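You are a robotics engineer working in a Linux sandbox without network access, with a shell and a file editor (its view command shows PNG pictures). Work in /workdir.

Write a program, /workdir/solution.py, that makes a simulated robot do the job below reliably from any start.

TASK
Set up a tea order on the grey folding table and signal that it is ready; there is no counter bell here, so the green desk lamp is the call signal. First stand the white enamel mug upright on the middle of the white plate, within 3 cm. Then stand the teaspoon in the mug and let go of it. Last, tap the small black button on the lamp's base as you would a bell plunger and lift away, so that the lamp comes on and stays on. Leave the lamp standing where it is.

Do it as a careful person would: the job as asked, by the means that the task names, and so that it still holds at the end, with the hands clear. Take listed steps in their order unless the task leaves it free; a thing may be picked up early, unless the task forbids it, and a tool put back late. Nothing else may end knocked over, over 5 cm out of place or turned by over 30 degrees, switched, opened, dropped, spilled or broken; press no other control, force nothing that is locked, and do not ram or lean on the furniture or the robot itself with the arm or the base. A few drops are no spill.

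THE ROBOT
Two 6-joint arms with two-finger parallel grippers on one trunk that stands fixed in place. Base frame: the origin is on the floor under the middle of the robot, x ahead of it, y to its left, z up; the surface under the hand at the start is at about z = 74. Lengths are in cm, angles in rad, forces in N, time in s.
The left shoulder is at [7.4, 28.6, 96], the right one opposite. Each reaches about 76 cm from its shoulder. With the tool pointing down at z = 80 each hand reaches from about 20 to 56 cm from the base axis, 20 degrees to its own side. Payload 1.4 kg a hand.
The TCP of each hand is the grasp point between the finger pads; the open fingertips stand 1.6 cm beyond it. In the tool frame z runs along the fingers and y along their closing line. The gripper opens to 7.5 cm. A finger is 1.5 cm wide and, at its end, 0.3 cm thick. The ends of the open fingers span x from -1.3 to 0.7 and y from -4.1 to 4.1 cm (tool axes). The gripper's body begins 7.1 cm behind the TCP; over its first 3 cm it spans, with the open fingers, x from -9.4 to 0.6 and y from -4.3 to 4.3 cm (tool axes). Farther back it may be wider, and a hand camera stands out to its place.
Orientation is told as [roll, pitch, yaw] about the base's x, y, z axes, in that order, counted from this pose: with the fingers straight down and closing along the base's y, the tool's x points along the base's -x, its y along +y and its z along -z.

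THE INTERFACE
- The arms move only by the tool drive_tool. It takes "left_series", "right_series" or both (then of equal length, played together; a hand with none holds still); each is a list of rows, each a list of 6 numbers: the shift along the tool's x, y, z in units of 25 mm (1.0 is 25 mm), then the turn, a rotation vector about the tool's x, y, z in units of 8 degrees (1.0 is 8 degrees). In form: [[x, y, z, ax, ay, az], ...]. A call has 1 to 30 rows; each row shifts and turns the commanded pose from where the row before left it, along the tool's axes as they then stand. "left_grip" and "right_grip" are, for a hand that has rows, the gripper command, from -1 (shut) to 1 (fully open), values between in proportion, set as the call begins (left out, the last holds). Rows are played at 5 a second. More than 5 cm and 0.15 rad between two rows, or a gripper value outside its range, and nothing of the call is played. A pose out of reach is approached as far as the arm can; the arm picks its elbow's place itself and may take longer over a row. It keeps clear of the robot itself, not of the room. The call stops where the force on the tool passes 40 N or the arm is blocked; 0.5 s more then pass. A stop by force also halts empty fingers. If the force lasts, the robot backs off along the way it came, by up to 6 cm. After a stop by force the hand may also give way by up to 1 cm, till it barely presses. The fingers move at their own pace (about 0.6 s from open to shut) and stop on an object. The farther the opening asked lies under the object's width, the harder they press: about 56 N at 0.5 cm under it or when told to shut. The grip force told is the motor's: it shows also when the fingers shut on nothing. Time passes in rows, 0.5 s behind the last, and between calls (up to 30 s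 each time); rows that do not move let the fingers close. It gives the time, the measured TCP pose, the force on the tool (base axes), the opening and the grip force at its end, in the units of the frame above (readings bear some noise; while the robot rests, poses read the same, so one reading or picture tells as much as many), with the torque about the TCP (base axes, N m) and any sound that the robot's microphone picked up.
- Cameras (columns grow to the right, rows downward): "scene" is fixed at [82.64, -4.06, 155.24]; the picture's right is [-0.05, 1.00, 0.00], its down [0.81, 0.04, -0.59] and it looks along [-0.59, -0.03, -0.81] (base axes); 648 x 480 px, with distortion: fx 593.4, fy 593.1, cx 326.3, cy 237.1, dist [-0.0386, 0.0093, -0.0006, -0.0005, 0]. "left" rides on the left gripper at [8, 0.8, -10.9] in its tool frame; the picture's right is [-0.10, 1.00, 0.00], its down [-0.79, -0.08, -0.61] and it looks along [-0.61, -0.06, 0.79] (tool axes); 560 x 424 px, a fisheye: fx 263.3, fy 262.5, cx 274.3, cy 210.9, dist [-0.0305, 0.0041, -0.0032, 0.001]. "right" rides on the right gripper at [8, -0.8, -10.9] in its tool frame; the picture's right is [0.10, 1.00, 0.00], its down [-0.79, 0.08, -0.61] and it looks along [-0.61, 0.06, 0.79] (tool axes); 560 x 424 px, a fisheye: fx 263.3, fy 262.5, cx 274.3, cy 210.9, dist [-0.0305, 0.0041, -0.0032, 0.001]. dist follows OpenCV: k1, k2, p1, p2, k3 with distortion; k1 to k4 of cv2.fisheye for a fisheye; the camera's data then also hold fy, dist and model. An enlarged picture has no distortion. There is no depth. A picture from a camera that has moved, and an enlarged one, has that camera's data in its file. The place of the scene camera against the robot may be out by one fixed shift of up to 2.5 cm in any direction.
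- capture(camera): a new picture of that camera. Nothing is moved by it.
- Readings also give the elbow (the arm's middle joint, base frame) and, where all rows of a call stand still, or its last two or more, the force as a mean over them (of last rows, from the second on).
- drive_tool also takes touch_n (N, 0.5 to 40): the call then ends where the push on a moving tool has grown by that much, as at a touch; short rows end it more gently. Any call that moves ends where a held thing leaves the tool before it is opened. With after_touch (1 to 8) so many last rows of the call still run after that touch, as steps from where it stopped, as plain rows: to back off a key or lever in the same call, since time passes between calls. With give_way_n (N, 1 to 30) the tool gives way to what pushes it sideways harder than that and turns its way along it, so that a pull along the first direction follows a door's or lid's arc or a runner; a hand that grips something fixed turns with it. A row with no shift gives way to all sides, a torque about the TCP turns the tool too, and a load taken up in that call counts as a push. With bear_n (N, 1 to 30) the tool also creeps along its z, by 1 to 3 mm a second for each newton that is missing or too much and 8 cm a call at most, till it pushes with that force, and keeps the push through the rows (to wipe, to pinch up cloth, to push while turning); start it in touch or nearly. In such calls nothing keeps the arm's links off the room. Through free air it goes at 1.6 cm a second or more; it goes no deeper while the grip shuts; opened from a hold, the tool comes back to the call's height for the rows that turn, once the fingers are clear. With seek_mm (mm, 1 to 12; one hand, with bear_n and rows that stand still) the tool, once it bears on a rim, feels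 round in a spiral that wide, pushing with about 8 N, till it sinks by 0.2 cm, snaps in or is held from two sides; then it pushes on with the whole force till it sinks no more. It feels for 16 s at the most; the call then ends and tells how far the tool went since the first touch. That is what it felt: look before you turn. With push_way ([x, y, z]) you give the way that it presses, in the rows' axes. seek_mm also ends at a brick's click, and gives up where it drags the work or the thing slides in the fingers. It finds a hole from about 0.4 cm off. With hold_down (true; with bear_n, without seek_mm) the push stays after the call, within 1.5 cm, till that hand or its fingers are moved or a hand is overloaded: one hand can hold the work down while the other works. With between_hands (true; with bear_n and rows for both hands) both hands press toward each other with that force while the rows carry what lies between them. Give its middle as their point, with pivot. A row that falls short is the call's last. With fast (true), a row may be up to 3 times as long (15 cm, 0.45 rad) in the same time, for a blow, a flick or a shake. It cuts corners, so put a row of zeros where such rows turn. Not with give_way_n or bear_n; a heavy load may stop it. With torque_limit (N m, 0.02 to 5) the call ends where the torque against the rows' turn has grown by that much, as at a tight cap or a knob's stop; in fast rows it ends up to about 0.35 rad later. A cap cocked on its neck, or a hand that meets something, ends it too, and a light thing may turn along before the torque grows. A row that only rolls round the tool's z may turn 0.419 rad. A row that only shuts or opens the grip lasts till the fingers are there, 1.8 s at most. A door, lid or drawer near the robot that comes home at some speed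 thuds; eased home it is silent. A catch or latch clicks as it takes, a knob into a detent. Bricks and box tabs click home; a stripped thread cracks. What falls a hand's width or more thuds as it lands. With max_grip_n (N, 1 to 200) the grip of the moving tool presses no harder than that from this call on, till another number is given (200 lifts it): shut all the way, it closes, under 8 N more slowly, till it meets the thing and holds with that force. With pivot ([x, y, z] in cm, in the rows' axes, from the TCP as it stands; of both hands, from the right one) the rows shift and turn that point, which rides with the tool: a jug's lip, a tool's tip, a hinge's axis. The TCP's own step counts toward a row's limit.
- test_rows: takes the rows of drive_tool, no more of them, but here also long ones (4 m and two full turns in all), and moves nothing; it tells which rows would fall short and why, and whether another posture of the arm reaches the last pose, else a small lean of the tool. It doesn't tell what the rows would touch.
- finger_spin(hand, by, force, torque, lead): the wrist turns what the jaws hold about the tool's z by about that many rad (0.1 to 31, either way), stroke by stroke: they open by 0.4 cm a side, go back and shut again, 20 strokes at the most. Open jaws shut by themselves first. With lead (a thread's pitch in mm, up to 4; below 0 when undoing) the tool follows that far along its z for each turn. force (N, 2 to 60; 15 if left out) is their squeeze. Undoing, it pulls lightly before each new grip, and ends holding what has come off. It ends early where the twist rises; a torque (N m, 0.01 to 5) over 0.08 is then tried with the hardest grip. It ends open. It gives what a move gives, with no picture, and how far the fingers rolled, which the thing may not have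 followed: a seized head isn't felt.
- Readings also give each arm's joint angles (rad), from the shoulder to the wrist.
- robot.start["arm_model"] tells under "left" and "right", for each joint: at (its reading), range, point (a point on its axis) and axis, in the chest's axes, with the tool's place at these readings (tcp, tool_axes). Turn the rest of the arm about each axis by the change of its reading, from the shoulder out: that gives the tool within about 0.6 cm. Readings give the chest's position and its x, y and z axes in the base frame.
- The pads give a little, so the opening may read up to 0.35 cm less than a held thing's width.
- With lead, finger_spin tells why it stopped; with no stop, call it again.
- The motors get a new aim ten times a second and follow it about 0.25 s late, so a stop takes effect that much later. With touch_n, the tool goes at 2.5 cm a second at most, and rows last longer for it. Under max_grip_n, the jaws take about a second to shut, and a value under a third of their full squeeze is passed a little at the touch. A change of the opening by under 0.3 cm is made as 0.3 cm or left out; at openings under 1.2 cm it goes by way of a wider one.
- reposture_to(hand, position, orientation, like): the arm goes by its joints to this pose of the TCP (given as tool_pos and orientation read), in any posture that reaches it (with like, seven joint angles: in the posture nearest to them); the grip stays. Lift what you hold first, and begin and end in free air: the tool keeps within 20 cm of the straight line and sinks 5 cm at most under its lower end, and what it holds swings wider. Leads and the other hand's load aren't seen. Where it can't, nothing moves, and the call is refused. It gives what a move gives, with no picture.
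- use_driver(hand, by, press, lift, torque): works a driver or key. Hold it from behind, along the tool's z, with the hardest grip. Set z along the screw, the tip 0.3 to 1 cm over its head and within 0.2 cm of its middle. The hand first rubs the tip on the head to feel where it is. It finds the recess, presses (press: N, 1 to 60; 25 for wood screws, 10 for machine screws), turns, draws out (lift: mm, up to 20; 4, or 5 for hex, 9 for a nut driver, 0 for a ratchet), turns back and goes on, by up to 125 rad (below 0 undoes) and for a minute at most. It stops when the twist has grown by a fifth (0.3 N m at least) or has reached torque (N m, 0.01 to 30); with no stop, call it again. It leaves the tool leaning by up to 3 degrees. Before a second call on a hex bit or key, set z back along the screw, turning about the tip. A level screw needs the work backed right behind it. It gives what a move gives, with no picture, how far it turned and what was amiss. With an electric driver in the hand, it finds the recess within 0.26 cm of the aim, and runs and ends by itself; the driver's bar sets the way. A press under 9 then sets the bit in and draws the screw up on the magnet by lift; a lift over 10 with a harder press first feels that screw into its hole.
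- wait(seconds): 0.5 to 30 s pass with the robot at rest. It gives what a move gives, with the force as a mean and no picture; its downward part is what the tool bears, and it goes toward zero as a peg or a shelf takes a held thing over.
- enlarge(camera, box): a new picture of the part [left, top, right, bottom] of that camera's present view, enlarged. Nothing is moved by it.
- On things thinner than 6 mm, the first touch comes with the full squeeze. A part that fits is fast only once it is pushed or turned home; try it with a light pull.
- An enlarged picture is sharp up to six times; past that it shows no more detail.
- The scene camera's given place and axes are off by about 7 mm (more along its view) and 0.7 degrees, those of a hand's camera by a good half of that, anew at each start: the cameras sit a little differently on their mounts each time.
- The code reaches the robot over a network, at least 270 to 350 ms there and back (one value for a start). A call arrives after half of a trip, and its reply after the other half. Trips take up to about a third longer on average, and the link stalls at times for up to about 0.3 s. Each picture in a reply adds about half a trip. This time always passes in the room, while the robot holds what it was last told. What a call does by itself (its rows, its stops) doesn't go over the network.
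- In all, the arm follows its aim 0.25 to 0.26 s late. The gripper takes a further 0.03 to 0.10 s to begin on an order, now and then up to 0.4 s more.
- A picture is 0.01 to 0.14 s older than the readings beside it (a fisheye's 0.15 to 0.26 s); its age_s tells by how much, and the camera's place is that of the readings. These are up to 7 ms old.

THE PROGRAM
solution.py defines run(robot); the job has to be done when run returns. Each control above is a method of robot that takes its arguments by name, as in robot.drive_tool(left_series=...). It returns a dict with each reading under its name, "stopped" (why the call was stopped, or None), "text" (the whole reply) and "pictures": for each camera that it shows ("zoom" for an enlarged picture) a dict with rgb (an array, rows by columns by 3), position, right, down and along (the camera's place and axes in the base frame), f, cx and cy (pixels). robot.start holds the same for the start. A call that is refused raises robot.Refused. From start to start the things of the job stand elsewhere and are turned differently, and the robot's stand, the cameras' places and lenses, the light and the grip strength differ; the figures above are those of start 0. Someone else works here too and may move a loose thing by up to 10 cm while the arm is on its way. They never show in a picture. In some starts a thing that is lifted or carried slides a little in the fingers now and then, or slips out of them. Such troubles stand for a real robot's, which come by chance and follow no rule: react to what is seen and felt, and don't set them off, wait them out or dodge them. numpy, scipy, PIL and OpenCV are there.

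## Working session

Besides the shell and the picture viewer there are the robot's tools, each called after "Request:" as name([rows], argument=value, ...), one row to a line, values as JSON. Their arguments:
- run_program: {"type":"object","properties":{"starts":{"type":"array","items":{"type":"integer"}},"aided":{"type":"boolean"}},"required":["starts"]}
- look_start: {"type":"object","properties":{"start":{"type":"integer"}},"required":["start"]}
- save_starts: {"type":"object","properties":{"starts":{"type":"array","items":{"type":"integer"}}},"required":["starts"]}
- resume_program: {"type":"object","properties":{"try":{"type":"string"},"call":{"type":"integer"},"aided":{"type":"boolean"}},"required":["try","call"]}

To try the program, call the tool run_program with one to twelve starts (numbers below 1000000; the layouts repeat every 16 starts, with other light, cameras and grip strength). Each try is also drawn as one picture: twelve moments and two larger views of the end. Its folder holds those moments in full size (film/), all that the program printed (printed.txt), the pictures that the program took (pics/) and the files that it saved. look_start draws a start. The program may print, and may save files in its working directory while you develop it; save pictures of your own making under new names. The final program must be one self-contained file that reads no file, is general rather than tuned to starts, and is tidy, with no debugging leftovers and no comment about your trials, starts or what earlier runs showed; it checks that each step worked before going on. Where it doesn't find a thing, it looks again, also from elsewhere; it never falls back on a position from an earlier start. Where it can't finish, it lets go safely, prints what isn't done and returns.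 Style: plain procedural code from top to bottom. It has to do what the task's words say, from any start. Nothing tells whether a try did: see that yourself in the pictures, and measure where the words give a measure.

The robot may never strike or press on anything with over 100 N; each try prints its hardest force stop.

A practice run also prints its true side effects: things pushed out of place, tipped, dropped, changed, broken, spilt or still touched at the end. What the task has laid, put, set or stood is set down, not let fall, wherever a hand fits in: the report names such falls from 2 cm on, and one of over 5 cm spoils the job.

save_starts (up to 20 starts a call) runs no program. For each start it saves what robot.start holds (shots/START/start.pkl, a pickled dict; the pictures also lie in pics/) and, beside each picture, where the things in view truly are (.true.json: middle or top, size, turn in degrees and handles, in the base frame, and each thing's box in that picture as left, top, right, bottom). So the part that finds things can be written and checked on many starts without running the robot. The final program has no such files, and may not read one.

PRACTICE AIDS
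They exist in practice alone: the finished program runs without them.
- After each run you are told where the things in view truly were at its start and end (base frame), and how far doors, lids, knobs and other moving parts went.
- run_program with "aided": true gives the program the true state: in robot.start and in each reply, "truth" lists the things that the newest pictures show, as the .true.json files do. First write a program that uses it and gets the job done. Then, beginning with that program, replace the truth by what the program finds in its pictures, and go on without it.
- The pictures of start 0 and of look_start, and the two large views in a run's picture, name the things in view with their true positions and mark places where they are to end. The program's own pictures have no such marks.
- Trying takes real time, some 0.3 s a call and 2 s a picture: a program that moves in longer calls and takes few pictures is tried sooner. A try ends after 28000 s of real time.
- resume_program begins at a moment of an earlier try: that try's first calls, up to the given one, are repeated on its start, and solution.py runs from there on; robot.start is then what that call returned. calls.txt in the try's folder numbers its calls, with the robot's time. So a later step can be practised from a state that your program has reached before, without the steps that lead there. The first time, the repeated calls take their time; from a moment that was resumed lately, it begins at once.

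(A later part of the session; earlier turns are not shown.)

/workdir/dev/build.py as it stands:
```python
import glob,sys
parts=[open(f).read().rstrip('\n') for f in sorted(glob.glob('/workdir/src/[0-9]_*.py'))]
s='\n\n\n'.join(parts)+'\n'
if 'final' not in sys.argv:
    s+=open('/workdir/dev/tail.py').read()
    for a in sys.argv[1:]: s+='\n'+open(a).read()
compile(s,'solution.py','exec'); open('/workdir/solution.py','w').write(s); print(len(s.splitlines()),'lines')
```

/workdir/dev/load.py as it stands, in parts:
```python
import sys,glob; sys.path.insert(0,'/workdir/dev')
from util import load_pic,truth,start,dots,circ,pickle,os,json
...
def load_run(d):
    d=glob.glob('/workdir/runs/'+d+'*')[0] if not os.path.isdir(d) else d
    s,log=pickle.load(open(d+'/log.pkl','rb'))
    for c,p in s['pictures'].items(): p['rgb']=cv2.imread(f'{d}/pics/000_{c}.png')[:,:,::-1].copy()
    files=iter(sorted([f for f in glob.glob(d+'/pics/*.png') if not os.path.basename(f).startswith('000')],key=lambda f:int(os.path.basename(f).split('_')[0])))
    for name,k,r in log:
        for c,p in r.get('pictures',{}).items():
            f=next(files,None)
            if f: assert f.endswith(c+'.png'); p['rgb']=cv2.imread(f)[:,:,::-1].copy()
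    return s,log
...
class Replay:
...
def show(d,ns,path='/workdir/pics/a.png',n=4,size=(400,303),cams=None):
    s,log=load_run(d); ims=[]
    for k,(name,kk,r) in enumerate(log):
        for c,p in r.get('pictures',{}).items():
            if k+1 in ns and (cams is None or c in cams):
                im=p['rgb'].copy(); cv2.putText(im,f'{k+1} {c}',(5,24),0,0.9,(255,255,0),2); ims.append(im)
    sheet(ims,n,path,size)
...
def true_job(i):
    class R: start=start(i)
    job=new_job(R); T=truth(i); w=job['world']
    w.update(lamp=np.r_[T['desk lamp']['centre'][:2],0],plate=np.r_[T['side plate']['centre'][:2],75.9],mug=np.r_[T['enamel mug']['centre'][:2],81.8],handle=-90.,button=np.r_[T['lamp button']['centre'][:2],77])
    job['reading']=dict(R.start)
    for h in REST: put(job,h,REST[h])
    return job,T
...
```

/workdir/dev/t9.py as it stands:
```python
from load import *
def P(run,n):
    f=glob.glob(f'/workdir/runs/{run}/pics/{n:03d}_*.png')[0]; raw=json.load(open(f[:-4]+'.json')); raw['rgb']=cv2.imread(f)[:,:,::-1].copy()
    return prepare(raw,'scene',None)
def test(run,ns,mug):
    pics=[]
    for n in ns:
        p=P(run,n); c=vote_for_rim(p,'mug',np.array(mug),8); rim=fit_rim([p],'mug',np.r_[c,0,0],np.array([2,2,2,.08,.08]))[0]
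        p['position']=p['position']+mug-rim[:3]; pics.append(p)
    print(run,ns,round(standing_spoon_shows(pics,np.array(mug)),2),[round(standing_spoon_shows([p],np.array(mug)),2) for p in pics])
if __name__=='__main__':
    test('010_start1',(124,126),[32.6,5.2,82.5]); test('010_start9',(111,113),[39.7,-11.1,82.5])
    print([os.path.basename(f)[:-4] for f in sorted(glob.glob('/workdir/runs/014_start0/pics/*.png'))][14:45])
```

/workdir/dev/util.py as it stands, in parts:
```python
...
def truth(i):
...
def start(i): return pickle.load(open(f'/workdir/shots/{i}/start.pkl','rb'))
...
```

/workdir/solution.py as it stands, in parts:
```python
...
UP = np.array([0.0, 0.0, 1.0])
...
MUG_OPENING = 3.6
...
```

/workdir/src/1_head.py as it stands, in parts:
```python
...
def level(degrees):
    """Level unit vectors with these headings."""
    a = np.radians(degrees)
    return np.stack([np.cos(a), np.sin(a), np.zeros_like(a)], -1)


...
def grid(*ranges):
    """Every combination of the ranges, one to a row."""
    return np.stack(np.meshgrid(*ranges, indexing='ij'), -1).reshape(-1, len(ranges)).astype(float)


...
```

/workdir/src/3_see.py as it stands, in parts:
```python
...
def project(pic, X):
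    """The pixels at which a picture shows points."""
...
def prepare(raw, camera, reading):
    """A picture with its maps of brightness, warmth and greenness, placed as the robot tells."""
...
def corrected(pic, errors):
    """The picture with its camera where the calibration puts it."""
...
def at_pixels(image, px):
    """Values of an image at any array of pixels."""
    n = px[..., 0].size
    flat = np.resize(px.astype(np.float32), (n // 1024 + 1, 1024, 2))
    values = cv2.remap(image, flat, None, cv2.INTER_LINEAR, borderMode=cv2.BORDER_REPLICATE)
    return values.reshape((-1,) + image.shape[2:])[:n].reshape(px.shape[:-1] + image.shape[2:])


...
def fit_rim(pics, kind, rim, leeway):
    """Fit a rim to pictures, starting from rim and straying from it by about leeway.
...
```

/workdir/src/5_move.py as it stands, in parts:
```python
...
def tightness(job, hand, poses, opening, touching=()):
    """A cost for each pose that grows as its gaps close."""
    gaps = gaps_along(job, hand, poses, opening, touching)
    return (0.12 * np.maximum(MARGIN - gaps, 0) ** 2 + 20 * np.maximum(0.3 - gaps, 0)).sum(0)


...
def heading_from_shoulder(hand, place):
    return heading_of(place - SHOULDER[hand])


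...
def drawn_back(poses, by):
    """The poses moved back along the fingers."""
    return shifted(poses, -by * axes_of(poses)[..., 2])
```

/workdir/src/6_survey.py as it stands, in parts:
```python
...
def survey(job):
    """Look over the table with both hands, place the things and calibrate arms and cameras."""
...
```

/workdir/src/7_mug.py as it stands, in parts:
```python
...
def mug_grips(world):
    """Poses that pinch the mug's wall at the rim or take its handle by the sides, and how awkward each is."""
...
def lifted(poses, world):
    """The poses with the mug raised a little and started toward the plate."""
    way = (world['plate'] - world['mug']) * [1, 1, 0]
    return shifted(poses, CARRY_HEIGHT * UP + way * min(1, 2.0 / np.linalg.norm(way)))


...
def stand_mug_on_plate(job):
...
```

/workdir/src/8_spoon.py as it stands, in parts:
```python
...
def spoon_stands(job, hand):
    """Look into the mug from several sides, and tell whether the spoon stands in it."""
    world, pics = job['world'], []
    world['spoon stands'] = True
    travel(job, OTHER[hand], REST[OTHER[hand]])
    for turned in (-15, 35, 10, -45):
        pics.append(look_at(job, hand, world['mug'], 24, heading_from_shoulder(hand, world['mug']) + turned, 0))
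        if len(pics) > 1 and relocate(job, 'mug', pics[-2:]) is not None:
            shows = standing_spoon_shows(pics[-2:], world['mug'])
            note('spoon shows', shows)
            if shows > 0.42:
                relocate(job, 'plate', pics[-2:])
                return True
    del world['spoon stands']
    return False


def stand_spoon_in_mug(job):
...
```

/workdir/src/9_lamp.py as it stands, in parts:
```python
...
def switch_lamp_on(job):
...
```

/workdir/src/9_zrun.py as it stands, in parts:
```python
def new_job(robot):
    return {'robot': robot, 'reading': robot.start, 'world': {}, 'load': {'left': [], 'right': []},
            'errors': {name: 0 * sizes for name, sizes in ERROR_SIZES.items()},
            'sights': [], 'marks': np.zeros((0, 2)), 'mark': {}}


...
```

```bash
cd /workdir && python3 - <<'E'
import sys; sys.path.insert(0,'dev')
from t9 import *
test('014_start0',(28,31),[54.6,-19.3,81.8]); test('014_start0',(73,76),[35.,-20,82.5]); test('014_start0',(100,102),[35.,-20,82.5])
E
sed -i 's/shows > 0.42/shows > 0.35/' src/8_spoon.py; python3 dev/build.py
```

```text
014_start0 (28, 31) 0.12 [np.float32(0.23), np.float32(0.14)]
014_start0 (73, 76) 0.11 [np.float32(0.28), np.float32(0.18)]
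014_start0 (100, 102) 0.22 [np.float32(0.32), np.float32(0.35)]
1431 lines
```

Request:
run_program(starts=[0,13,3], aided=true)

```text
start 0: the program ran to its end; ended at 273 s after 158 calls; force stops 0; side effects: none; picture: runs/015_start0/film.png
truly, at the start (base frame, cm): enamel mug middle [54.6, -20.8, 78.0], turned -90.0 degrees; side plate middle [34.6, -20.0, 75.0], turned -73.0 degrees; teaspoon middle [23.9, 15.1, 74.7], turned -93.0 degrees; lamp button middle [54.2, 12.3, 76.6], slid to -0.0 (shut 0.0, open 0.3); lamp gooseneck middle [60.7, 8.2, 96.7], turned to -0.0 degrees (shut -70.0, open 70.0); lamp neck middle [59.5, 13.7, 91.3], turned to 0.2 degrees (shut -35.0, open 30.0); lamp shade middle [62.7, 1.4, 97.9], turned to 0.0 degrees (shut -50.0, open 40.0); desk lamp middle [59.2, 10.3, 80.8], turned -90.0 degrees
truly, at the end (base frame, cm): enamel mug middle [34.8, -21.8, 78.6], turned -79.0 degrees; side plate middle [34.6, -20.0, 75.0], turned -73.0 degrees; teaspoon middle [36.6, -22.9, 81.4], turned 139.0 degrees; lamp button middle [54.2, 12.3, 76.6], slid to -0.0 (shut 0.0, open 0.3); lamp neck middle [59.5, 13.7, 91.3], turned to 0.3 degrees (shut -35.0, open 30.0); packet of labels middle [60.8, 23.6, 74.6], turned -90.0 degrees
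truly, parts that move: lamp button slides from 0 (shut) to 3 (open) mm: -0 at the start, -0 to -0 on the way, -0 at the end; lamp gooseneck turns from -70 (shut) to 70 (open) degrees: -0 at the start, -0 to -0 on the way, -0 at the end; lamp neck turns from -35 (shut) to 30 (open) degrees: 0.2 at the start, 0.2 to 0.3 on the way, 0.3 at the end; lamp shade turns from -50 (shut) to 40 (open) degrees: 0 at the start, 0 to 0.1 on the way, 0.1 at the end; locking tongue turns from 0 (shut) to 60 (open) degrees: -6 at the start, -6 to -6 on the way, -6 at the end
Done: mug on the plate
Trying the teaspoon again: the teaspoon did not go into the mug
Done: teaspoon in the mug
Done: lamp on

start 13: the program ran to its end; ended at 129 s after 82 calls; force stops 0; side effects: none; picture: runs/015_start13/film.png
truly, at the start (base frame, cm): enamel mug middle [69.7, -9.4, 78.0], turned -90.0 degrees; side plate middle [47.7, -17.2, 75.0], turned 18.0 degrees; teaspoon middle [46.6, 10.4, 74.7], turned -119.0 degrees; lamp button middle [59.2, 17.3, 76.6], slid to -0.0 (shut 0.0, open 0.3); lamp gooseneck middle [65.7, 13.2, 96.7], turned to -0.0 degrees (shut -70.0, open 70.0); lamp neck middle [64.5, 18.7, 91.3], turned to 0.2 degrees (shut -35.0, open 30.0); lamp shade middle [67.7, 6.4, 97.9], turned to 0.0 degrees (shut -50.0, open 40.0)
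truly, at the end (base frame, cm): enamel mug middle [74.2, -1.5, 78.0], turned -88.0 degrees; side plate middle [47.7, -17.2, 75.0], turned 18.0 degrees; teaspoon middle [46.6, 10.4, 74.7], turned -119.0 degrees; lamp button middle [59.2, 17.3, 76.6], slid to -0.0 (shut 0.0, open 0.3); lamp neck middle [64.5, 18.7, 91.3], turned to 0.2 degrees (shut -35.0, open 30.0)
truly, parts that move: lamp button slides from 0 (shut) to 3 (open) mm: -0 at the start, -0 to -0 on the way, -0 at the end; lamp gooseneck turns from -70 (shut) to 70 (open) degrees: -0 at the start, -0 to -0 on the way, -0 at the end; lamp neck turns from -35 (shut) to 30 (open) degrees: 0.2 at the start, 0.2 to 0.2 on the way, 0.2 at the end; lamp shade turns from -50 (shut) to 40 (open) degrees: 0 at the start, 0 to 0 on the way, 0 at the end
Trying the mug again: the mug is no longer where it was
Trying the mug again: the hand has no room at the mug
Trying the mug again: the hand has no room at the mug
Trying the mug again: the hand has no room at the mug
Trying the mug again: the hand has no room at the mug
Trying the mug again: the hand has no room at the mug
Trying the mug again: the hand has no room at the mug
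Not done: mug on the plate, teaspoon in the mug, lamp on (the mug does not stand on the middle of the plate)

start 3: the program ran to its end; ended at 261 s after 177 calls; force stops 0; side effects: none; picture: runs/015_start3/film.png
truly, at the start (base frame, cm): enamel mug middle [64.5, -9.0, 78.0], turned -90.0 degrees; side plate middle [44.8, -12.8, 75.0], turned -88.0 degrees; teaspoon middle [36.1, 5.5, 74.7], turned 46.0 degrees; lamp button middle [54.2, 17.3, 76.6], slid to -0.0 (shut 0.0, open 0.3); lamp gooseneck middle [60.7, 13.2, 96.7], turned to -0.0 degrees (shut -70.0, open 70.0); lamp neck middle [59.5, 18.7, 91.3], turned to 0.2 degrees (shut -35.0, open 30.0); lamp shade middle [62.7, 6.4, 97.9], turned to 0.0 degrees (shut -50.0, open 40.0); desk lamp middle [59.2, 15.3, 80.8], turned -90.0 degrees
truly, at the end (base frame, cm): enamel mug middle [44.9, -13.9, 78.6], turned -107.0 degrees; side plate middle [44.8, -12.8, 75.0], turned -88.0 degrees; teaspoon middle [46.2, -16.1, 81.7], turned 115.0 degrees; lamp button middle [54.2, 17.3, 76.6], slid to -0.0 (shut 0.0, open 0.3); lamp neck middle [59.5, 18.7, 91.3], turned to 0.3 degrees (shut -35.0, open 30.0); packet of labels middle [60.8, 28.6, 74.6], turned -90.0 degrees; lamp gooseneck middle [60.7, 13.2, 96.7], turned to -0.0 degrees (shut -70.0, open 70.0)
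truly, parts that move: lamp button slides from 0 (shut) to 3 (open) mm: -0 at the start, -0 to -0 on the way, -0 at the end; lamp gooseneck turns from -70 (shut) to 70 (open) degrees: -0 at the start, -0 to -0 on the way, -0 at the end; lamp neck turns from -35 (shut) to 30 (open) degrees: 0.2 at the start, 0.2 to 0.3 on the way, 0.3 at the end; lamp shade turns from -50 (shut) to 40 (open) degrees: 0 at the start, 0 to 0.1 on the way, 0.1 at the end
Trying the mug again: the mug is no longer where it was
Done: mug on the plate
Done: teaspoon in the mug
Done: lamp on
```

```bash
cd /workdir && for s in 0 3 13; do echo == $s; grep -v -e '\] left \[' -e '\] right \[' -e '\] scene \[' -e find_handle runs/015_start$s/notes.txt | cut -c1-190 | head -48; done
```

```text
== 0
[25] empty mug shows 0.08
[25] mug stands [53.67, -19.55, 81.75] [33.47, -20.26, 75.9]
[36] gripped [51.58, -16.2, 79.95, 30.0, 10.0, 0.0] [51.71, -16.23, 79.77, 30.15, 10.25, -0.22] 0.76 55.8
[40] hold [51.3, -20.05, 83.73, -0.01, 0.03] [0.7, 0.5, -0.11, 0.05, 0.06] [0.0, 0.56, 0.49] 0.76
[42] hold [46.01, -19.68, 85.0, 0.04, 0.09] [-0.19, 0.02, 0.04, -0.01, -0.01] [0.65] 0.76
[44] hold [40.1, -19.82, 85.15, 0.03, 0.09] [-0.08, 0.04, -0.04, -0.01, -0.03] [0.65] 0.76
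[48] hold [33.78, -20.48, 84.91, -0.0, 0.05] [0.06, -0.04, -0.05, -0.0, -0.01] [0.0, 0.68, 0.25] 0.76
[55] set down True [33.87, -20.4, 75.01] [33.38, -20.34, 75.9]
[62] empty mug shows 0.16
[62] mug stands [33.4, -20.8, 82.54] [33.38, -20.36, 75.9]
[66] spoon [22.93, 14.8, 74.7, 267.84] [0.55, 0.24]
[68] near spoon [23.18, 14.79, 74.7, 266.09] [0.25, -0.01, 0.0, -1.75] [0.72]
[75] gripped True [23.42, 18.73, 75.36, 86.09, -25.0, 0.0] [23.76, 18.74, 75.75, 86.17, -25.32, -0.05] 0.7
[76] lifted 0.7
[83] spoon hold [0.4, -0.09, 0.06, -0.3, 0.0] [0.28, 0.15, 0.02] 0.7
[83] above [35.15, -22.09, 96.5, -30.0, 44.68, 0.0] [35.09, -22.24, 96.84, -30.27, 44.96, 0.09] 0.17
[85] STOP stopped in row 2 (left hand): the force on the tool changed by as much as was asked; the commanded pose now lies on the row's line, as far along as the tool got
[85] down [35.15, -22.09, 86.0, -30.0, 44.68, 0.0] [34.96, -22.04, 92.86, -31.26, 43.18, 1.69] stopped in row 2 (left hand): the force on the tool changed by as much as was asked; the comman
[100] spoon shows 0.2
[102] spoon shows 0.21
[104] spoon shows 0.12
[108] spoon [23.01, 14.49, 74.7, -93.75] [0.57, 0.32]
[110] near spoon [23.37, 14.29, 74.7, -94.59] [0.36, -0.2, 0.0, -0.84] [0.73]
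[120] gripped True [23.67, 18.22, 75.36, 85.41, -25.0, 0.0] [23.9, 18.13, 75.66, 85.36, -26.06, -0.39] 0.7
[121] lifted 0.7
[128] spoon hold [-0.13, -0.02, 0.02, -0.6, 0.0] [0.24, 0.11, 0.13] 0.7
[128] above [34.93, -22.32, 96.37, -40.0, 43.94, 0.0] [34.68, -22.43, 96.45, -40.36, 43.8, 0.27] 0.17
[130] down [34.93, -22.32, 85.87, -40.0, 43.94, 0.0] [35.13, -22.67, 87.45, -39.12, 45.23, -1.23] None
[137] spoon shows 0.92
[144] collar [52.46, 12.19, 76.3] [52.44, 12.25, 76.19] 204 15.56
[152] tapped [0.51, -0.23, 0.03] [-0.17, 0.1, 1.03, -0.13, -0.65, 0.11] ]
heard: click
[156] rise [0.56, 0.57, 0.47]
[158] world {'lamp': [57.7, 9.7, 2.0], 'button': [52.8, 12.1, 76.3], 'plate': [33.4, -20.3, 75.9], 'mug': [33.4, -20.7, 82.6], 'handle': -78.0, 'spoon': [23.0, 14.5, 74.7, -93.8], 'spoon sta
== 3
[25] empty mug shows 0.1
[25] mug stands [64.09, -7.85, 81.75] [44.29, -13.05, 75.9]
[37] empty mug shows 0.17
[37] mug stands [64.13, -7.8, 81.75] [44.33, -13.01, 75.9]
[49] gripped [67.26, -10.32, 80.99, 50.0, 50.0, 0.0] [67.17, -10.07, 81.11, 48.75, 50.51, 1.64] 0.75 59.3
[53] hold [61.56, -8.32, 82.65, -0.02, 0.04] [0.07, 0.12, -0.61, -0.07, -0.11] [0.25, 0.71, 0.07] 0.69
[55] hold [55.54, -9.8, 84.73, -0.11, -0.06] [0.29, 0.34, -0.31, -0.02, -0.03] [0.82] 0.66
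[57] hold [49.79, -10.81, 85.1, -0.14, -0.1] [0.1, 0.02, 0.03, 0.0, 0.01] [0.82] 0.66
[61] hold [43.72, -11.86, 85.24, -0.13, -0.09] [-0.72, -0.71, 0.07, -0.02, 0.02] [0.14, 0.58, 0.04] 0.66
[65] hold [43.71, -11.8, 85.83, -0.16, -0.08] [0.11, 0.06, 0.05, 0.0, -0.0] [0.14, 0.58, 0.08] 0.66
[74] set down True [45.24, -12.55, 74.22] [44.38, -12.96, 75.9]
[81] empty mug shows 0.2
[81] mug stands [45.63, -11.77, 82.63] [44.37, -12.96, 75.9]
[90] gripped [47.08, -15.75, 80.73, 20.0, 10.0, 0.0] [47.21, -15.8, 80.67, 19.87, 10.34, 0.05] 0.75 59.1
[94] hold [44.18, -12.72, 84.6, -0.0, 0.03] [0.51, -0.0, -1.73, -0.1, -0.05] [0.32, 0.68, 0.22] 0.6
[98] hold [43.85, -12.74, 84.46, -0.11, -0.0] [0.01, -0.03, -0.02, 0.01, -0.0] [0.32, 0.68, 0.1] 0.6
[102] hold [44.39, -12.08, 85.75, -0.09, -0.03] [0.04, 0.01, 0.06, -0.01, 0.01] [0.38, 0.67, 0.14] 0.6
[110] set down True [44.96, -12.71, 74.76] [44.37, -12.83, 75.9]
[117] empty mug shows 0.16
[117] mug stands [44.99, -12.54, 82.55] [44.33, -12.85, 75.9]
[121] spoon [35.82, 5.43, 74.7, 44.66] [0.61, 0.41]
[123] near spoon [35.98, 5.84, 74.7, 47.32] [0.17, 0.41, 0.0, 2.66] [0.51]
[133] gripped True [33.41, 3.09, 75.45, 47.32, 25.0, 0.0] [33.41, 3.14, 75.7, 47.78, 24.81, -0.25] 0.66
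[134] lifted 0.66
[141] spoon hold [2.0, -0.16, -0.1, 0.0, 0.0] [0.04, 0.02, 0.5] 0.66
[141] above [45.76, -16.52, 96.95, 120.0, -44.24, 0.0] [45.86, -14.34, 96.27, 119.81, -45.03, 0.05] 0.82
[145] spoon hold [0.93, -0.04, 0.0, 0.0, 0.0] [0.03, 0.01, 0.5] 0.66
[145] above [45.89, -16.94, 97.7, 120.0, -46.27, 0.0] [45.88, -16.09, 96.33, 121.03, -44.72, 0.96] 0.83
[149] spoon hold [-0.67, 0.0, 0.0, 0.0, 0.0] [0.05, 0.02, 0.54] 0.66
[149] above [45.76, -16.64, 97.13, 120.0, -46.27, 0.0] [45.87, -16.92, 97.58, 120.06, -45.8, 0.02] 0.96
[151] down [45.76, -16.64, 86.63, 120.0, -46.27, 0.0] [45.97, -16.68, 86.81, 119.39, -46.22, -0.6] None
[158] spoon shows 0.77
[165] collar [53.62, 17.19, 76.3] [53.6, 17.24, 76.24] 210 15.3
[171] tapped [0.25, 0.01, 0.17] [-0.04, -0.03, 1.13, -0.24, -0.38, -0.06] ]
heard: click
[175] rise [0.59, 0.54, 0.57]
[177] world {'lamp': [58.7, 15.3, 2.8], 'button': [53.8, 17.1, 76.3], 'plate': [44.4, -12.9, 75.9], 'mug': [45.3, -12.5, 82.6], 'handle': -108.0, 'spoon': [35.8, 5.4, 74.7, 44.7], 'spoon sta
== 13
[25] empty mug shows 0.21
[25] mug stands [70.59, -7.0, 81.75] [48.49, -16.63, 75.9]
[37] empty mug shows 0.09
[37] mug stands [74.98, 1.11, 81.75] [48.5, -16.61, 75.9]
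[45] empty mug shows 0.13
[45] mug stands [74.98, 1.03, 81.75] [48.51, -16.6, 75.9]
[53] empty mug shows 0.08
[53] mug stands [74.96, 1.02, 81.75] [48.51, -16.59, 75.9]
[61] empty mug shows 0.24
[61] mug stands [74.92, 1.0, 81.75] [48.5, -16.59, 75.9]
[69] empty mug shows 0.12
[69] mug stands [74.9, 1.0, 81.75] [48.5, -16.59, 75.9]
[77] empty mug shows 0.12
[77] mug stands [74.88, 1.0, 81.75] [48.5, -16.59, 75.9]
[82] world {'lamp': [64.2, 15.7, 2.0], 'button': [59.4, 18.2, 76.3], 'plate': [48.5, -16.6, 75.9], 'mug': [74.9, 1.0, 81.8], 'handle': -93.0}
```

View /workdir/runs/015_start13/film.png

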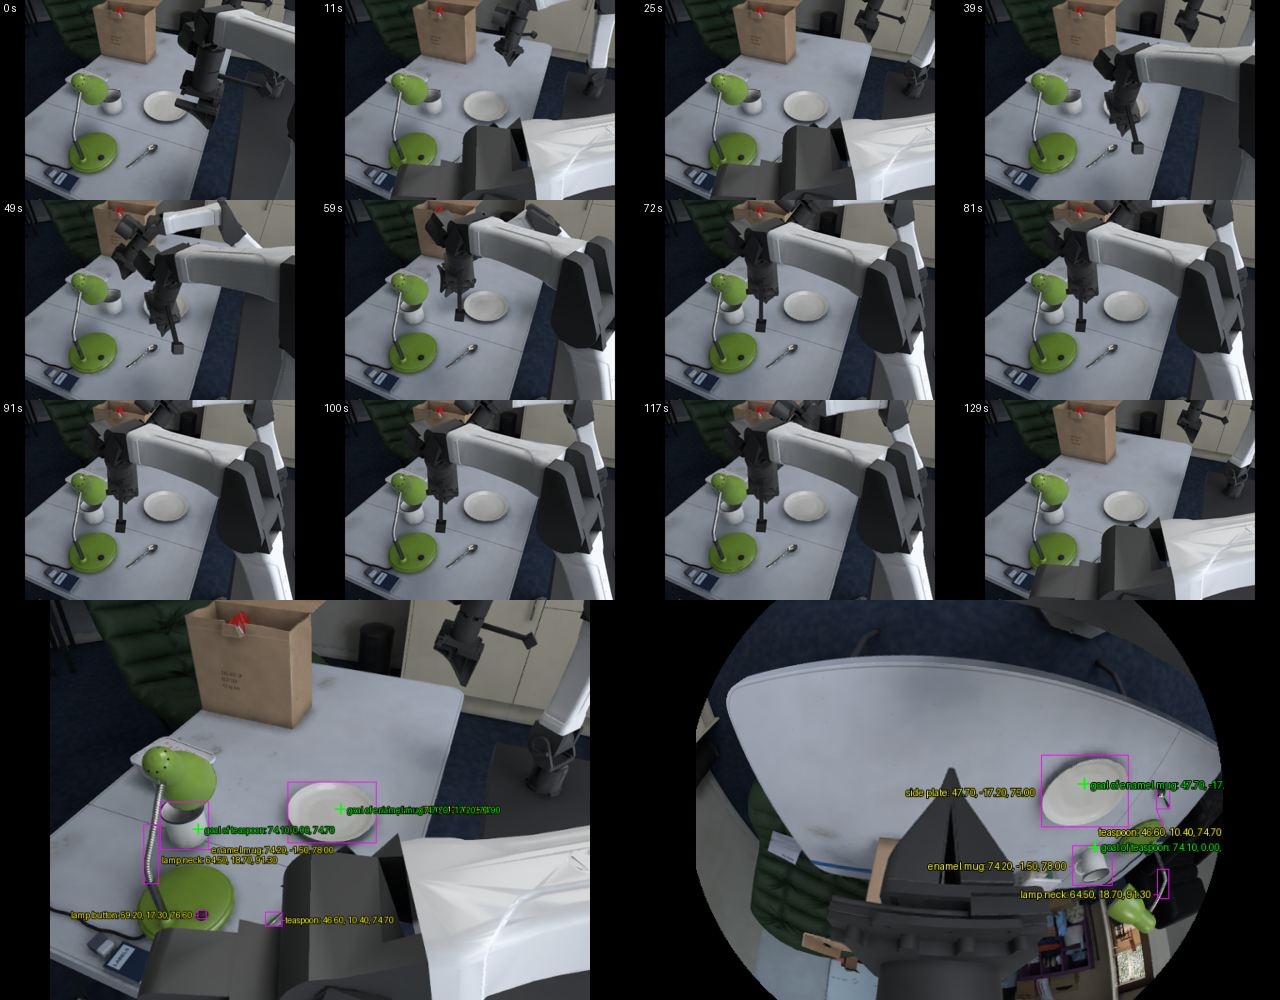

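```bash
cd /workdir && python3 - <<'E'
import sys; sys.path.insert(0,'dev')
from load import *
show('015_start0',[81,82,83,126,127,128],n=3,size=(520,394))
s,log=load_run('015_start0')
for k in (80,84,85,129,130): print(k,log[k-1][2]['left_tool_pos'],log[k-1][2]['left_contact_force'],log[k-1][2]['left_opening'])
E
```

```text
80 [35.85, -22.59, 97.52] [-4.2, 12.9, -2.9] 0.7
84 [35.76, -22.38, 94.42] [1.7, -4.0, 0.6] 0.7
85 [35.73, -22.4, 93.5] [-2.0, 3.7, -2.4] 0.7
129 [35.59, -22.7, 94.91] [2.2, -6.8, 0.7] 0.7
130 [35.93, -23.03, 88.19] [-1.3, -0.9, 1.7] 0.7
```

View /workdir/pics/a.png

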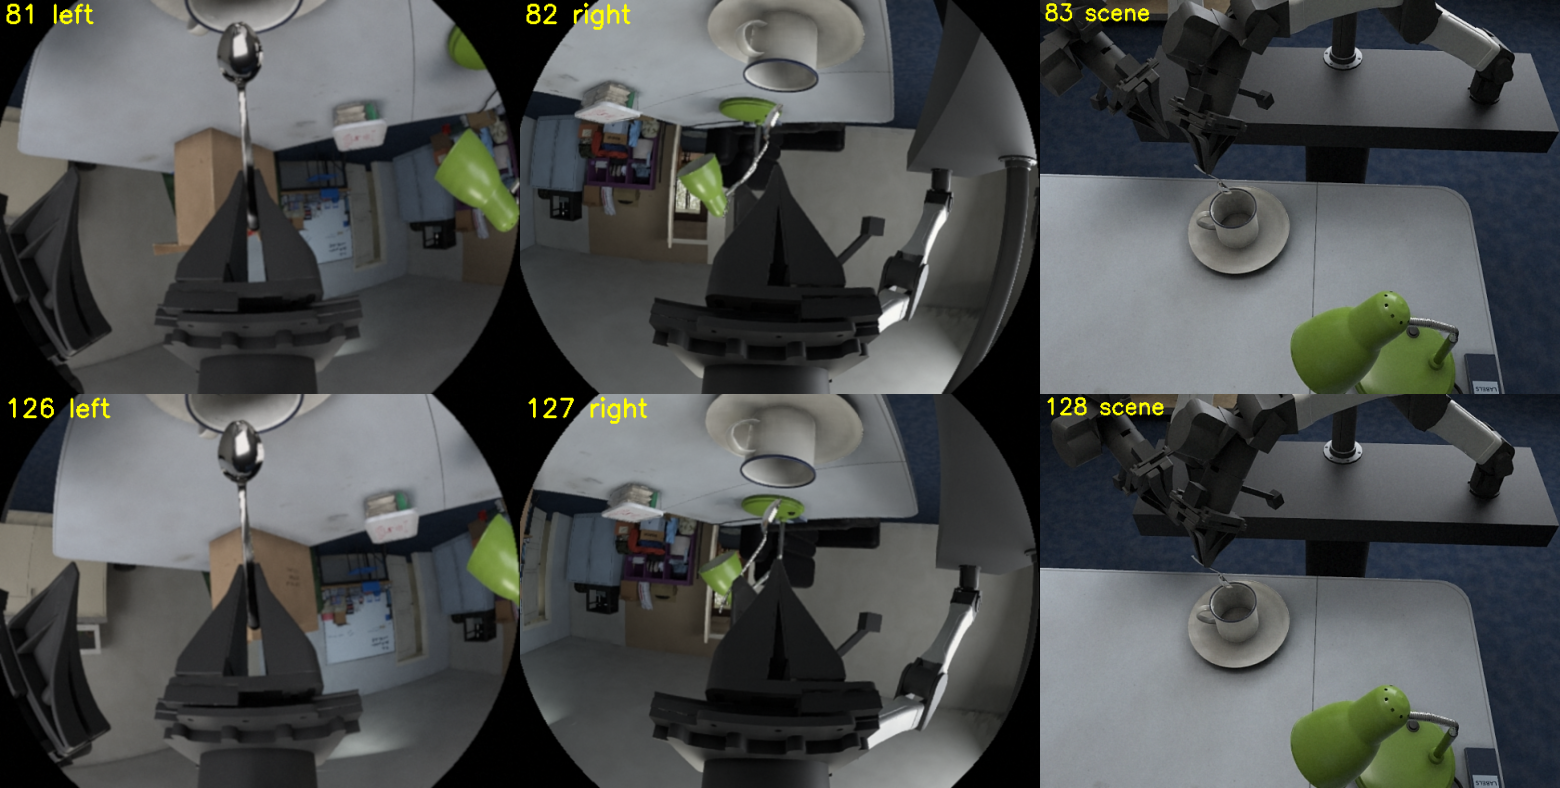

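```bash
cd /workdir && python3 - <<'E'
import sys; sys.path.insert(0,'dev')
from load import *
show('015_start3',[28,29,30,139,140,141,147,148,149],n=3,size=(520,394))
E
```

```text
(no output)
```

View /workdir/pics/a.png

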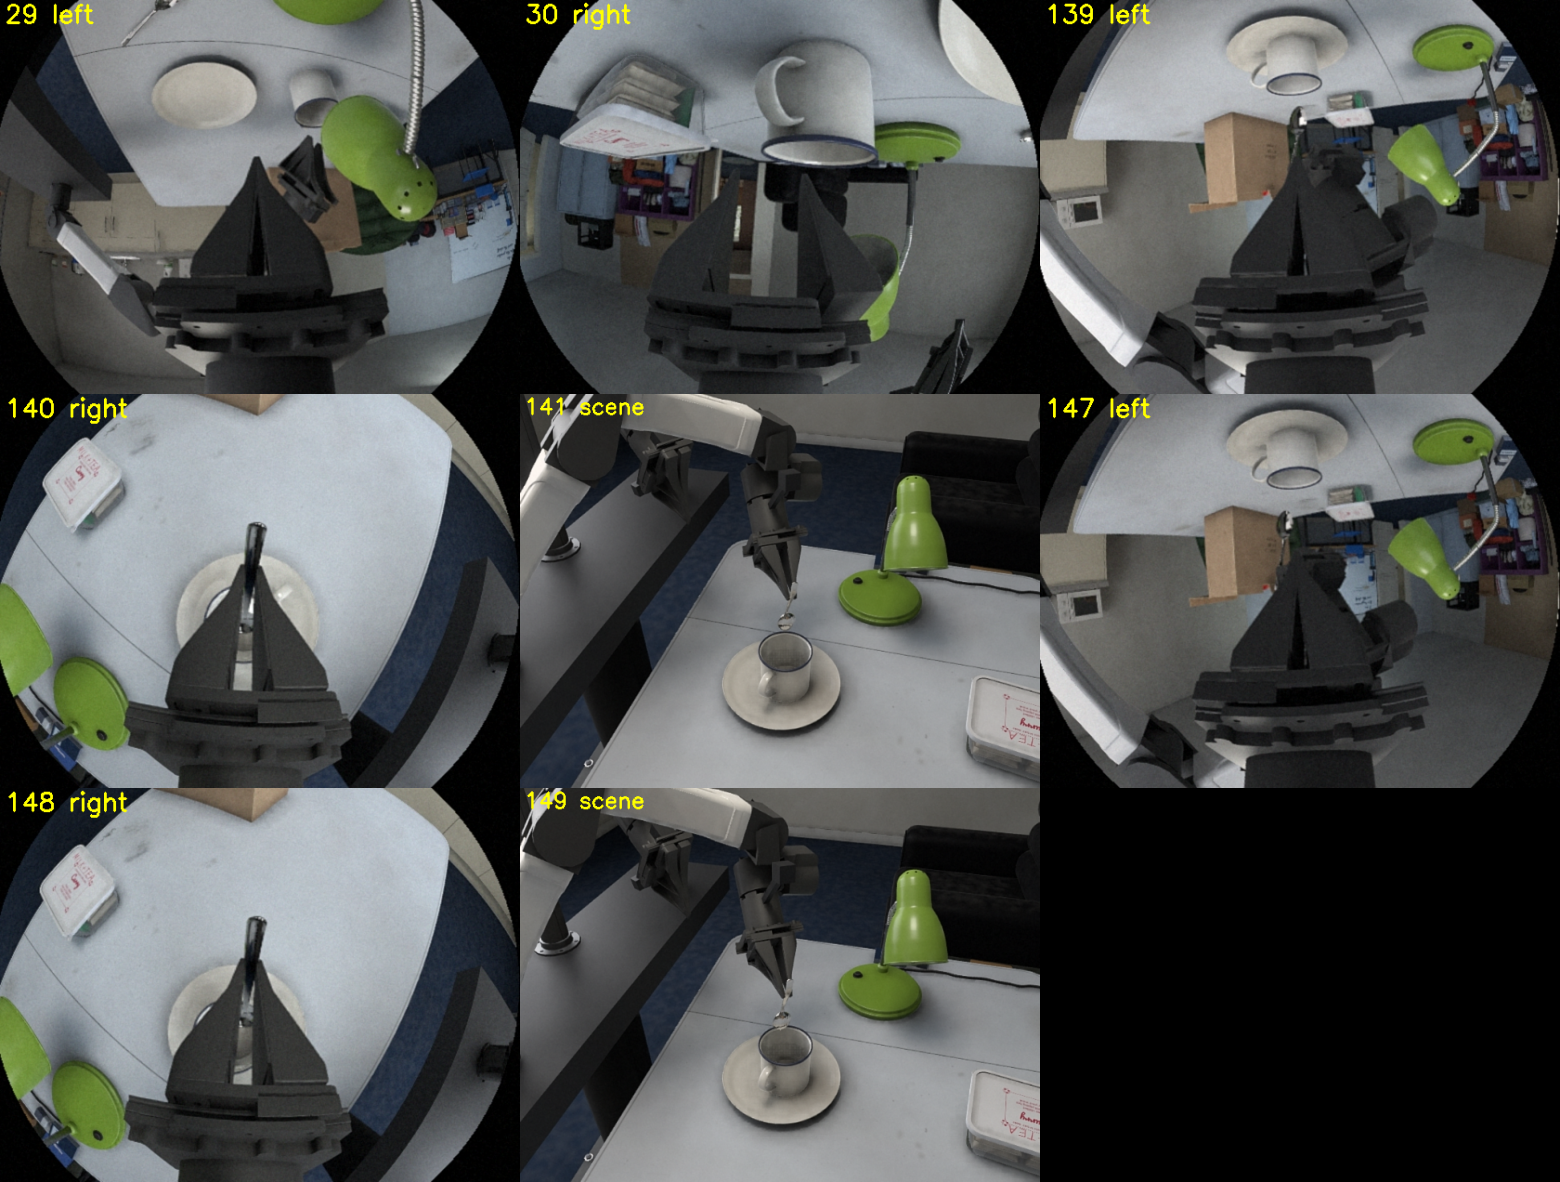

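```bash
cd /workdir && python3 - <<'E'
import sys; sys.path.insert(0,'dev')
from load import *
from collections import defaultdict
D=defaultdict(list)
for i in range(20):
    T=truth(i)
    for k,v in T.items():
        if 'size' in v and k not in('enamel mug','side plate','teaspoon','desk lamp'): D[k].append((i,v['centre'],v['size'],v.get('yaw')))
for k,v in D.items():
    print(k,v[0][2],v[0][3],[(i,*np.round(c[:2]).astype(int).tolist()) for i,c,_,_ in v])
E
```

```text
packet of labels [5.0, 7.5, 1.2] -90.0 [(1, 61, 34), (2, 56, 29), (8, 61, 29), (11, 61, 34), (12, 61, 24), (14, 61, 24), (17, 61, 34), (18, 56, 29)]
pencil eraser [2.6, 4.2, 1.7] -98.0 [(2, 62, 28), (18, 62, 28)]
```

```bash
cd /workdir && python3 - <<'E'
import sys; sys.path.insert(0,'dev')
from load import *
ims=[]
for i in (3,4,13,5,10,1):
    s=start(i); T=truth(i); raw=s['pictures']['right' if i not in (13,) else 'scene']; pic=prepare(raw,'scene',s)
    L=np.array(T['desk lamp']['centre'][:2]); 
    X=(grid(np.arange(100,20,-0.2),np.arange(30,-70,-0.2),[74.])).reshape(400,500,3)
    im=at_pixels(raw['rgb'],project(pic,X)).copy()
    for x in range(30,100,10): cv2.line(im,(0,int((100-x)*5)),(500,int((100-x)*5)),(255,255,0),1); cv2.putText(im,str(x),(2,int((100-x)*5)),0,0.45,(255,0,0),1)
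    for y in range(20,-70,-10): cv2.line(im,(int((30-y)*5),0),(int((30-y)*5),400),(255,255,0),1); cv2.putText(im,str(y),(int((30-y)*5),395),0,0.45,(255,0,0),1)
    cv2.putText(im,f'{i} {L}',(5,20),0,0.6,(0,255,255),2); ims.append(im)
sheet(ims,3,'pics/a.png',(500,400))
E
```

```text
(no output)
```

View /workdir/pics/a.png

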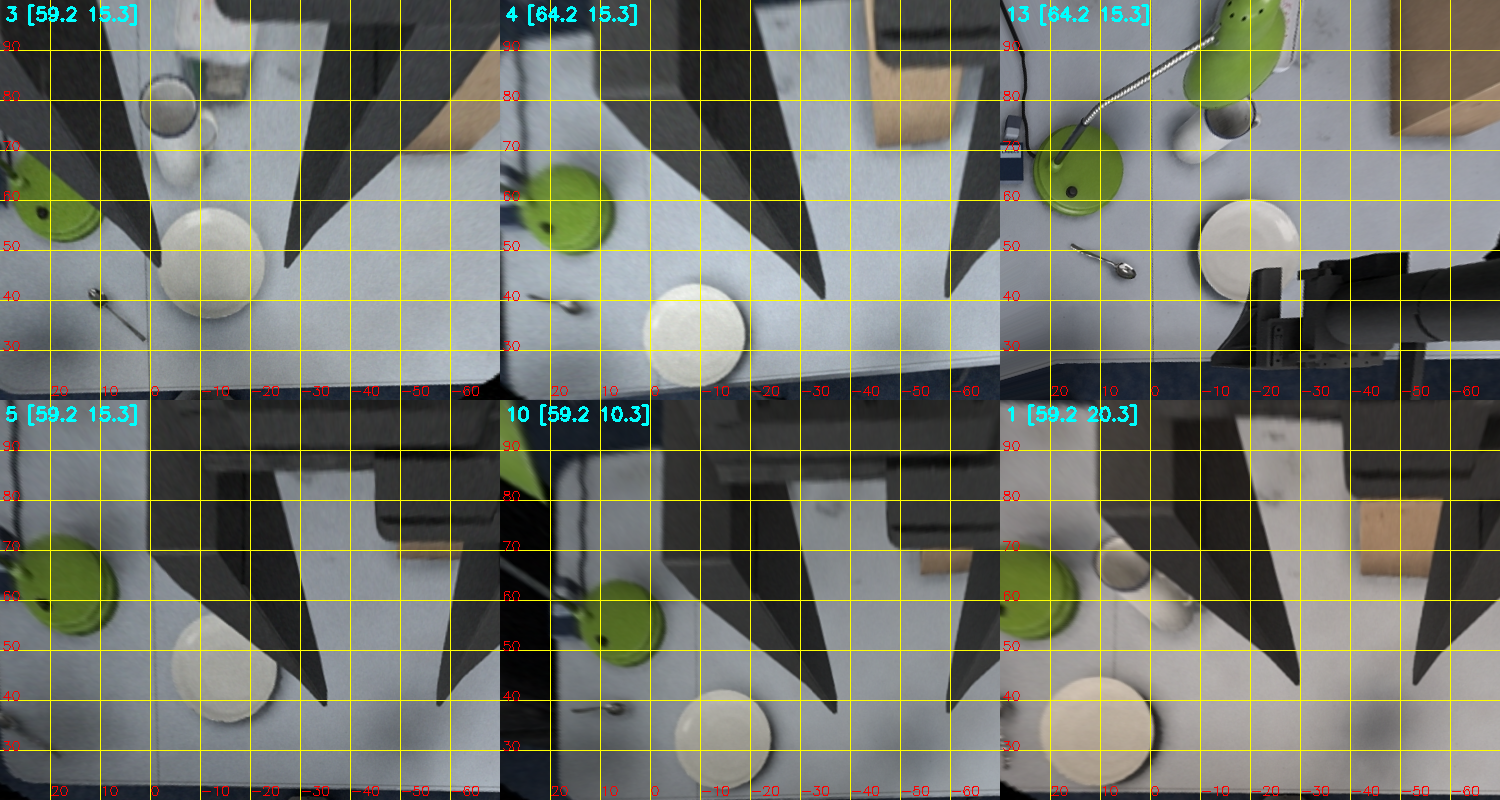

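```bash
cd /workdir && cat > dev/rep.py <<'E'
from load import *
import load
def replay(run,upto,fn=None,quiet=True):
    R=Replay(run,upto); job=load.new_job(R); old=load.note
    if quiet: load.note=lambda *a:None
    try:
        load.survey(job); load.stand_mug_on_plate(job); load.stand_spoon_in_mug(job); load.switch_lamp_on(job)
    except Done as e: pass
    load.note=old
    return job,R
def pic_at(R,job,k):
    last=[r for n,kk,r in R.log[:k] if 'left_tool_pos' in r][-1]; n,kk,r=R.log[k-1]; raw=list(r['pictures'].values())[0]
    return dict(corrected(prepare(raw,kk['camera'],last),job['errors']),rgb=raw['rgb'])
E
python3 - <<'E'
import sys; sys.path.insert(0,'/workdir/dev')
from rep import *
ims=[]
for run,ks in (('015_start13',(23,25)),('015_start3',(23,30))):
    job,R=replay(run,26); w=job['world']; print(w['mug'],w['handle'])
    for k in ks:
        p=pic_at(R,job,k); rim=fit_rim([p],'mug',np.r_[w['mug'],0,0],np.array([1,1,1,.02,.02])); print(k,rim[0].round(2),rim[1]); m=rim[0][:3]
        g=grid(np.arange(1,-8,-0.025),np.arange(2,9,0.025)); X=(m+g[:,1:]*level(w['handle'])+g[:,:1]*UP).reshape(360,280,3)
        im=at_pixels(p['rgb'],project(p,X)).copy()
        for d in range(0,8): cv2.line(im,(0,40+40*d),(280,40+40*d),(255,255,0),1)
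        for r in range(3,9): cv2.line(im,(40*(r-2),0),(40*(r-2),360),(255,255,0),1); cv2.putText(im,str(r),(40*(r-2),15),0,0.5,(255,0,0),1)
        ims.append(im)
sheet(ims,4,'/workdir/pics/a.png',(336,432))
E
```

```text
[70.59409341 -7.00036894 81.75      ] -93.0
23 [70.17 -7.07 82.    0.    0.  ] [0.86111111]
25 [70.32 -7.35 82.01  0.01 -0.  ] [0.88888889]
[64.09430254 -7.84716503 81.75      ] -93.0
23 [63.87 -7.87 81.89 -0.    0.  ] [0.90277778]
30 [64.19 -8.29 81.92  0.08 -0.02] [0.54166667]
```

View /workdir/pics/a.png

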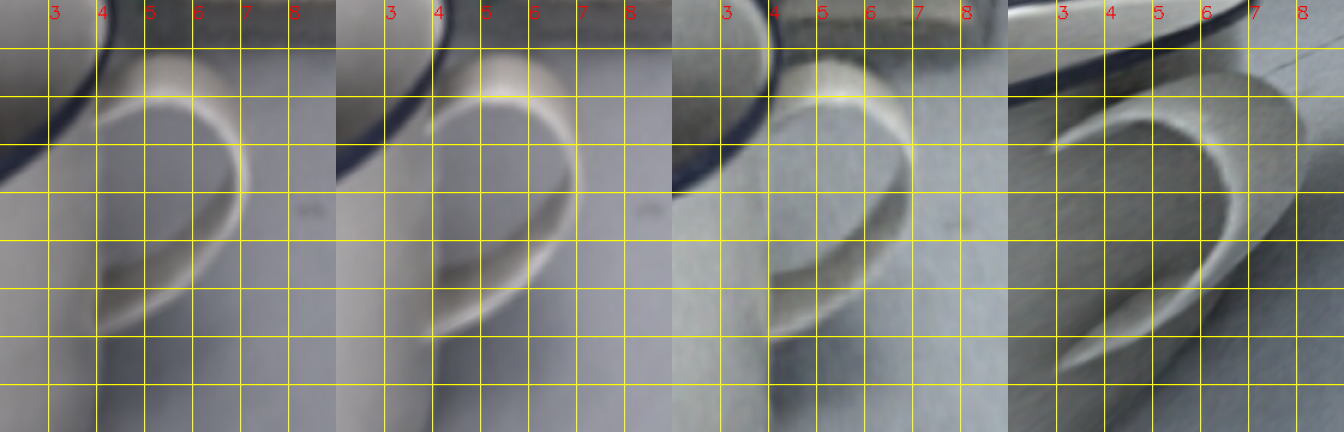

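```bash
cd /workdir && cat > dev/t10.py <<'E'
from load import *
import load
def costs(job,hand):
    grips,cost=mug_grips(job['world'])
    cost=cost+np.abs(grips[:,3]-heading_from_shoulder(hand,grips[:,:3]))/80
    for poses in (drawn_back(grips,6.0),drawn_back(grips,3.0),grips,lifted(grips,job['world'])):
        cost+=tightness(job,hand,poses,MUG_OPENING,touching=('mug','handle'))
    return grips,cost
tot=[];
for i in range(16):
    job,T=true_job(i); w=job['world']; m0=w['mug'].copy(); row=[]
    for a in [None]+list(range(0,360,30)):
        w['mug']=m0+(0 if a is None else 8.5*level(a))
        if np.linalg.norm(w['mug'][:2]-w['lamp'][:2])<13.5 or np.linalg.norm(w['mug'][:2]-w['plate'][:2])<14.5: row.append('   .     '); continue
        g,c=costs(job,'right'); k=c.argmin(); kind='w' if k<266 else 's' if k<284 else 'l'
        row.append('%s%2d%4d%s '%(kind,g[k,4],min(c[k],999),'!' if c[k]>30 else ' ')); 
        if a is not None: tot.append(c[k])
    print('%2d'%i,''.join(row))
tot=np.array(tot); print((tot>30).mean(),(tot>15).mean())
E
python3 dev/t10.py
```

```text
 0 w10   0  w30   1  w30   1  w20   1  w10   0  w10   0     .        .        .     w10   0  w10   0  w10   0  w20   0  
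 1 w20   0  w40   2  w50   2  s50   2  s40   1  w20   1  w10   0  w10   0  w10   0  w10   0  w10   0  w20   1  w30   1  
 2 w10   0  w30   1  s50   2  s40   1  s40   1  w10   0     .        .     w10   0  w10   0  w10   0  w10   0  w10   0  
 3 w50   2  w60   4  w60  23  w60  63! s60  51! s50   2  s40   1     .        .     w20   0  w30   1  w40   1  w50   2  
 4 w20   0  w50   2  w40   2  w40   1  w30   1  w20   0  w10   0  w10   0  w10   0  w10   0  w20   0  w30   1  w40   1  
 5 w20   0  w40   1  w40   1  w40   2  w20   1     .        .        .        .     w10   0  w20   0  w30   1  w40   1  
 6 s50   2  w60  65! w60 313!    .        .        .        .     w20   1  w10   1  w10   0  w40   2  w50   2  w60   3  
 7 w10   0  w30   1  w30   1  w20   0  w10   0  w10   0     .     w10   0  w10   0  w10   0  w10   0  w10   0  w20   0  
 8 w10   0  w30   1  w40   2  w40   2  w20   1  w10   0     .     w10   0  w10   0  w10   0  w10   0  w20   0  w30   1  
 9 w20   0  w40   1  w40   2  w40   1  w20   1  w10   0     .        .        .     w10   0  w10   0  w20   0  w30   1  
10 w10   0  w30   1  w30   1  w40   2  w10   0  w10   0  w10   0  w10   0  w10   0  w10   0  w10   0  w20   0  w30   1  
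11 w20   0  w40   1  w40   1  w30   1  w20   1  w10   0     .        .     w10   0  w10   0  w10   0  w30   1  w30   1  
12 s40   2  w60  30! w60 257!    .        .        .        .     w10   0  w10   0  w10   0  w20   1  w50   2  w60   3  
13 w50   3  w60 475! w60 567! w60 317! w60 135! w60  14  w50   2  w30   1  w30   1  w30   1  w40   1  w60   3  w60  79! 
14 s40   2  w60  45! w60 235!    .        .        .        .     w10   0  w10   0  w10   0  w20   1  w50   2  w60   3  
15 w10   0  w20   0  w20   0  w20   0  w10   0  w10   0  w10   0  w10   0  w10   0  w10   0  w10   0  w10   0  w20   0  
0.08024691358024691 0.08641975308641975
```

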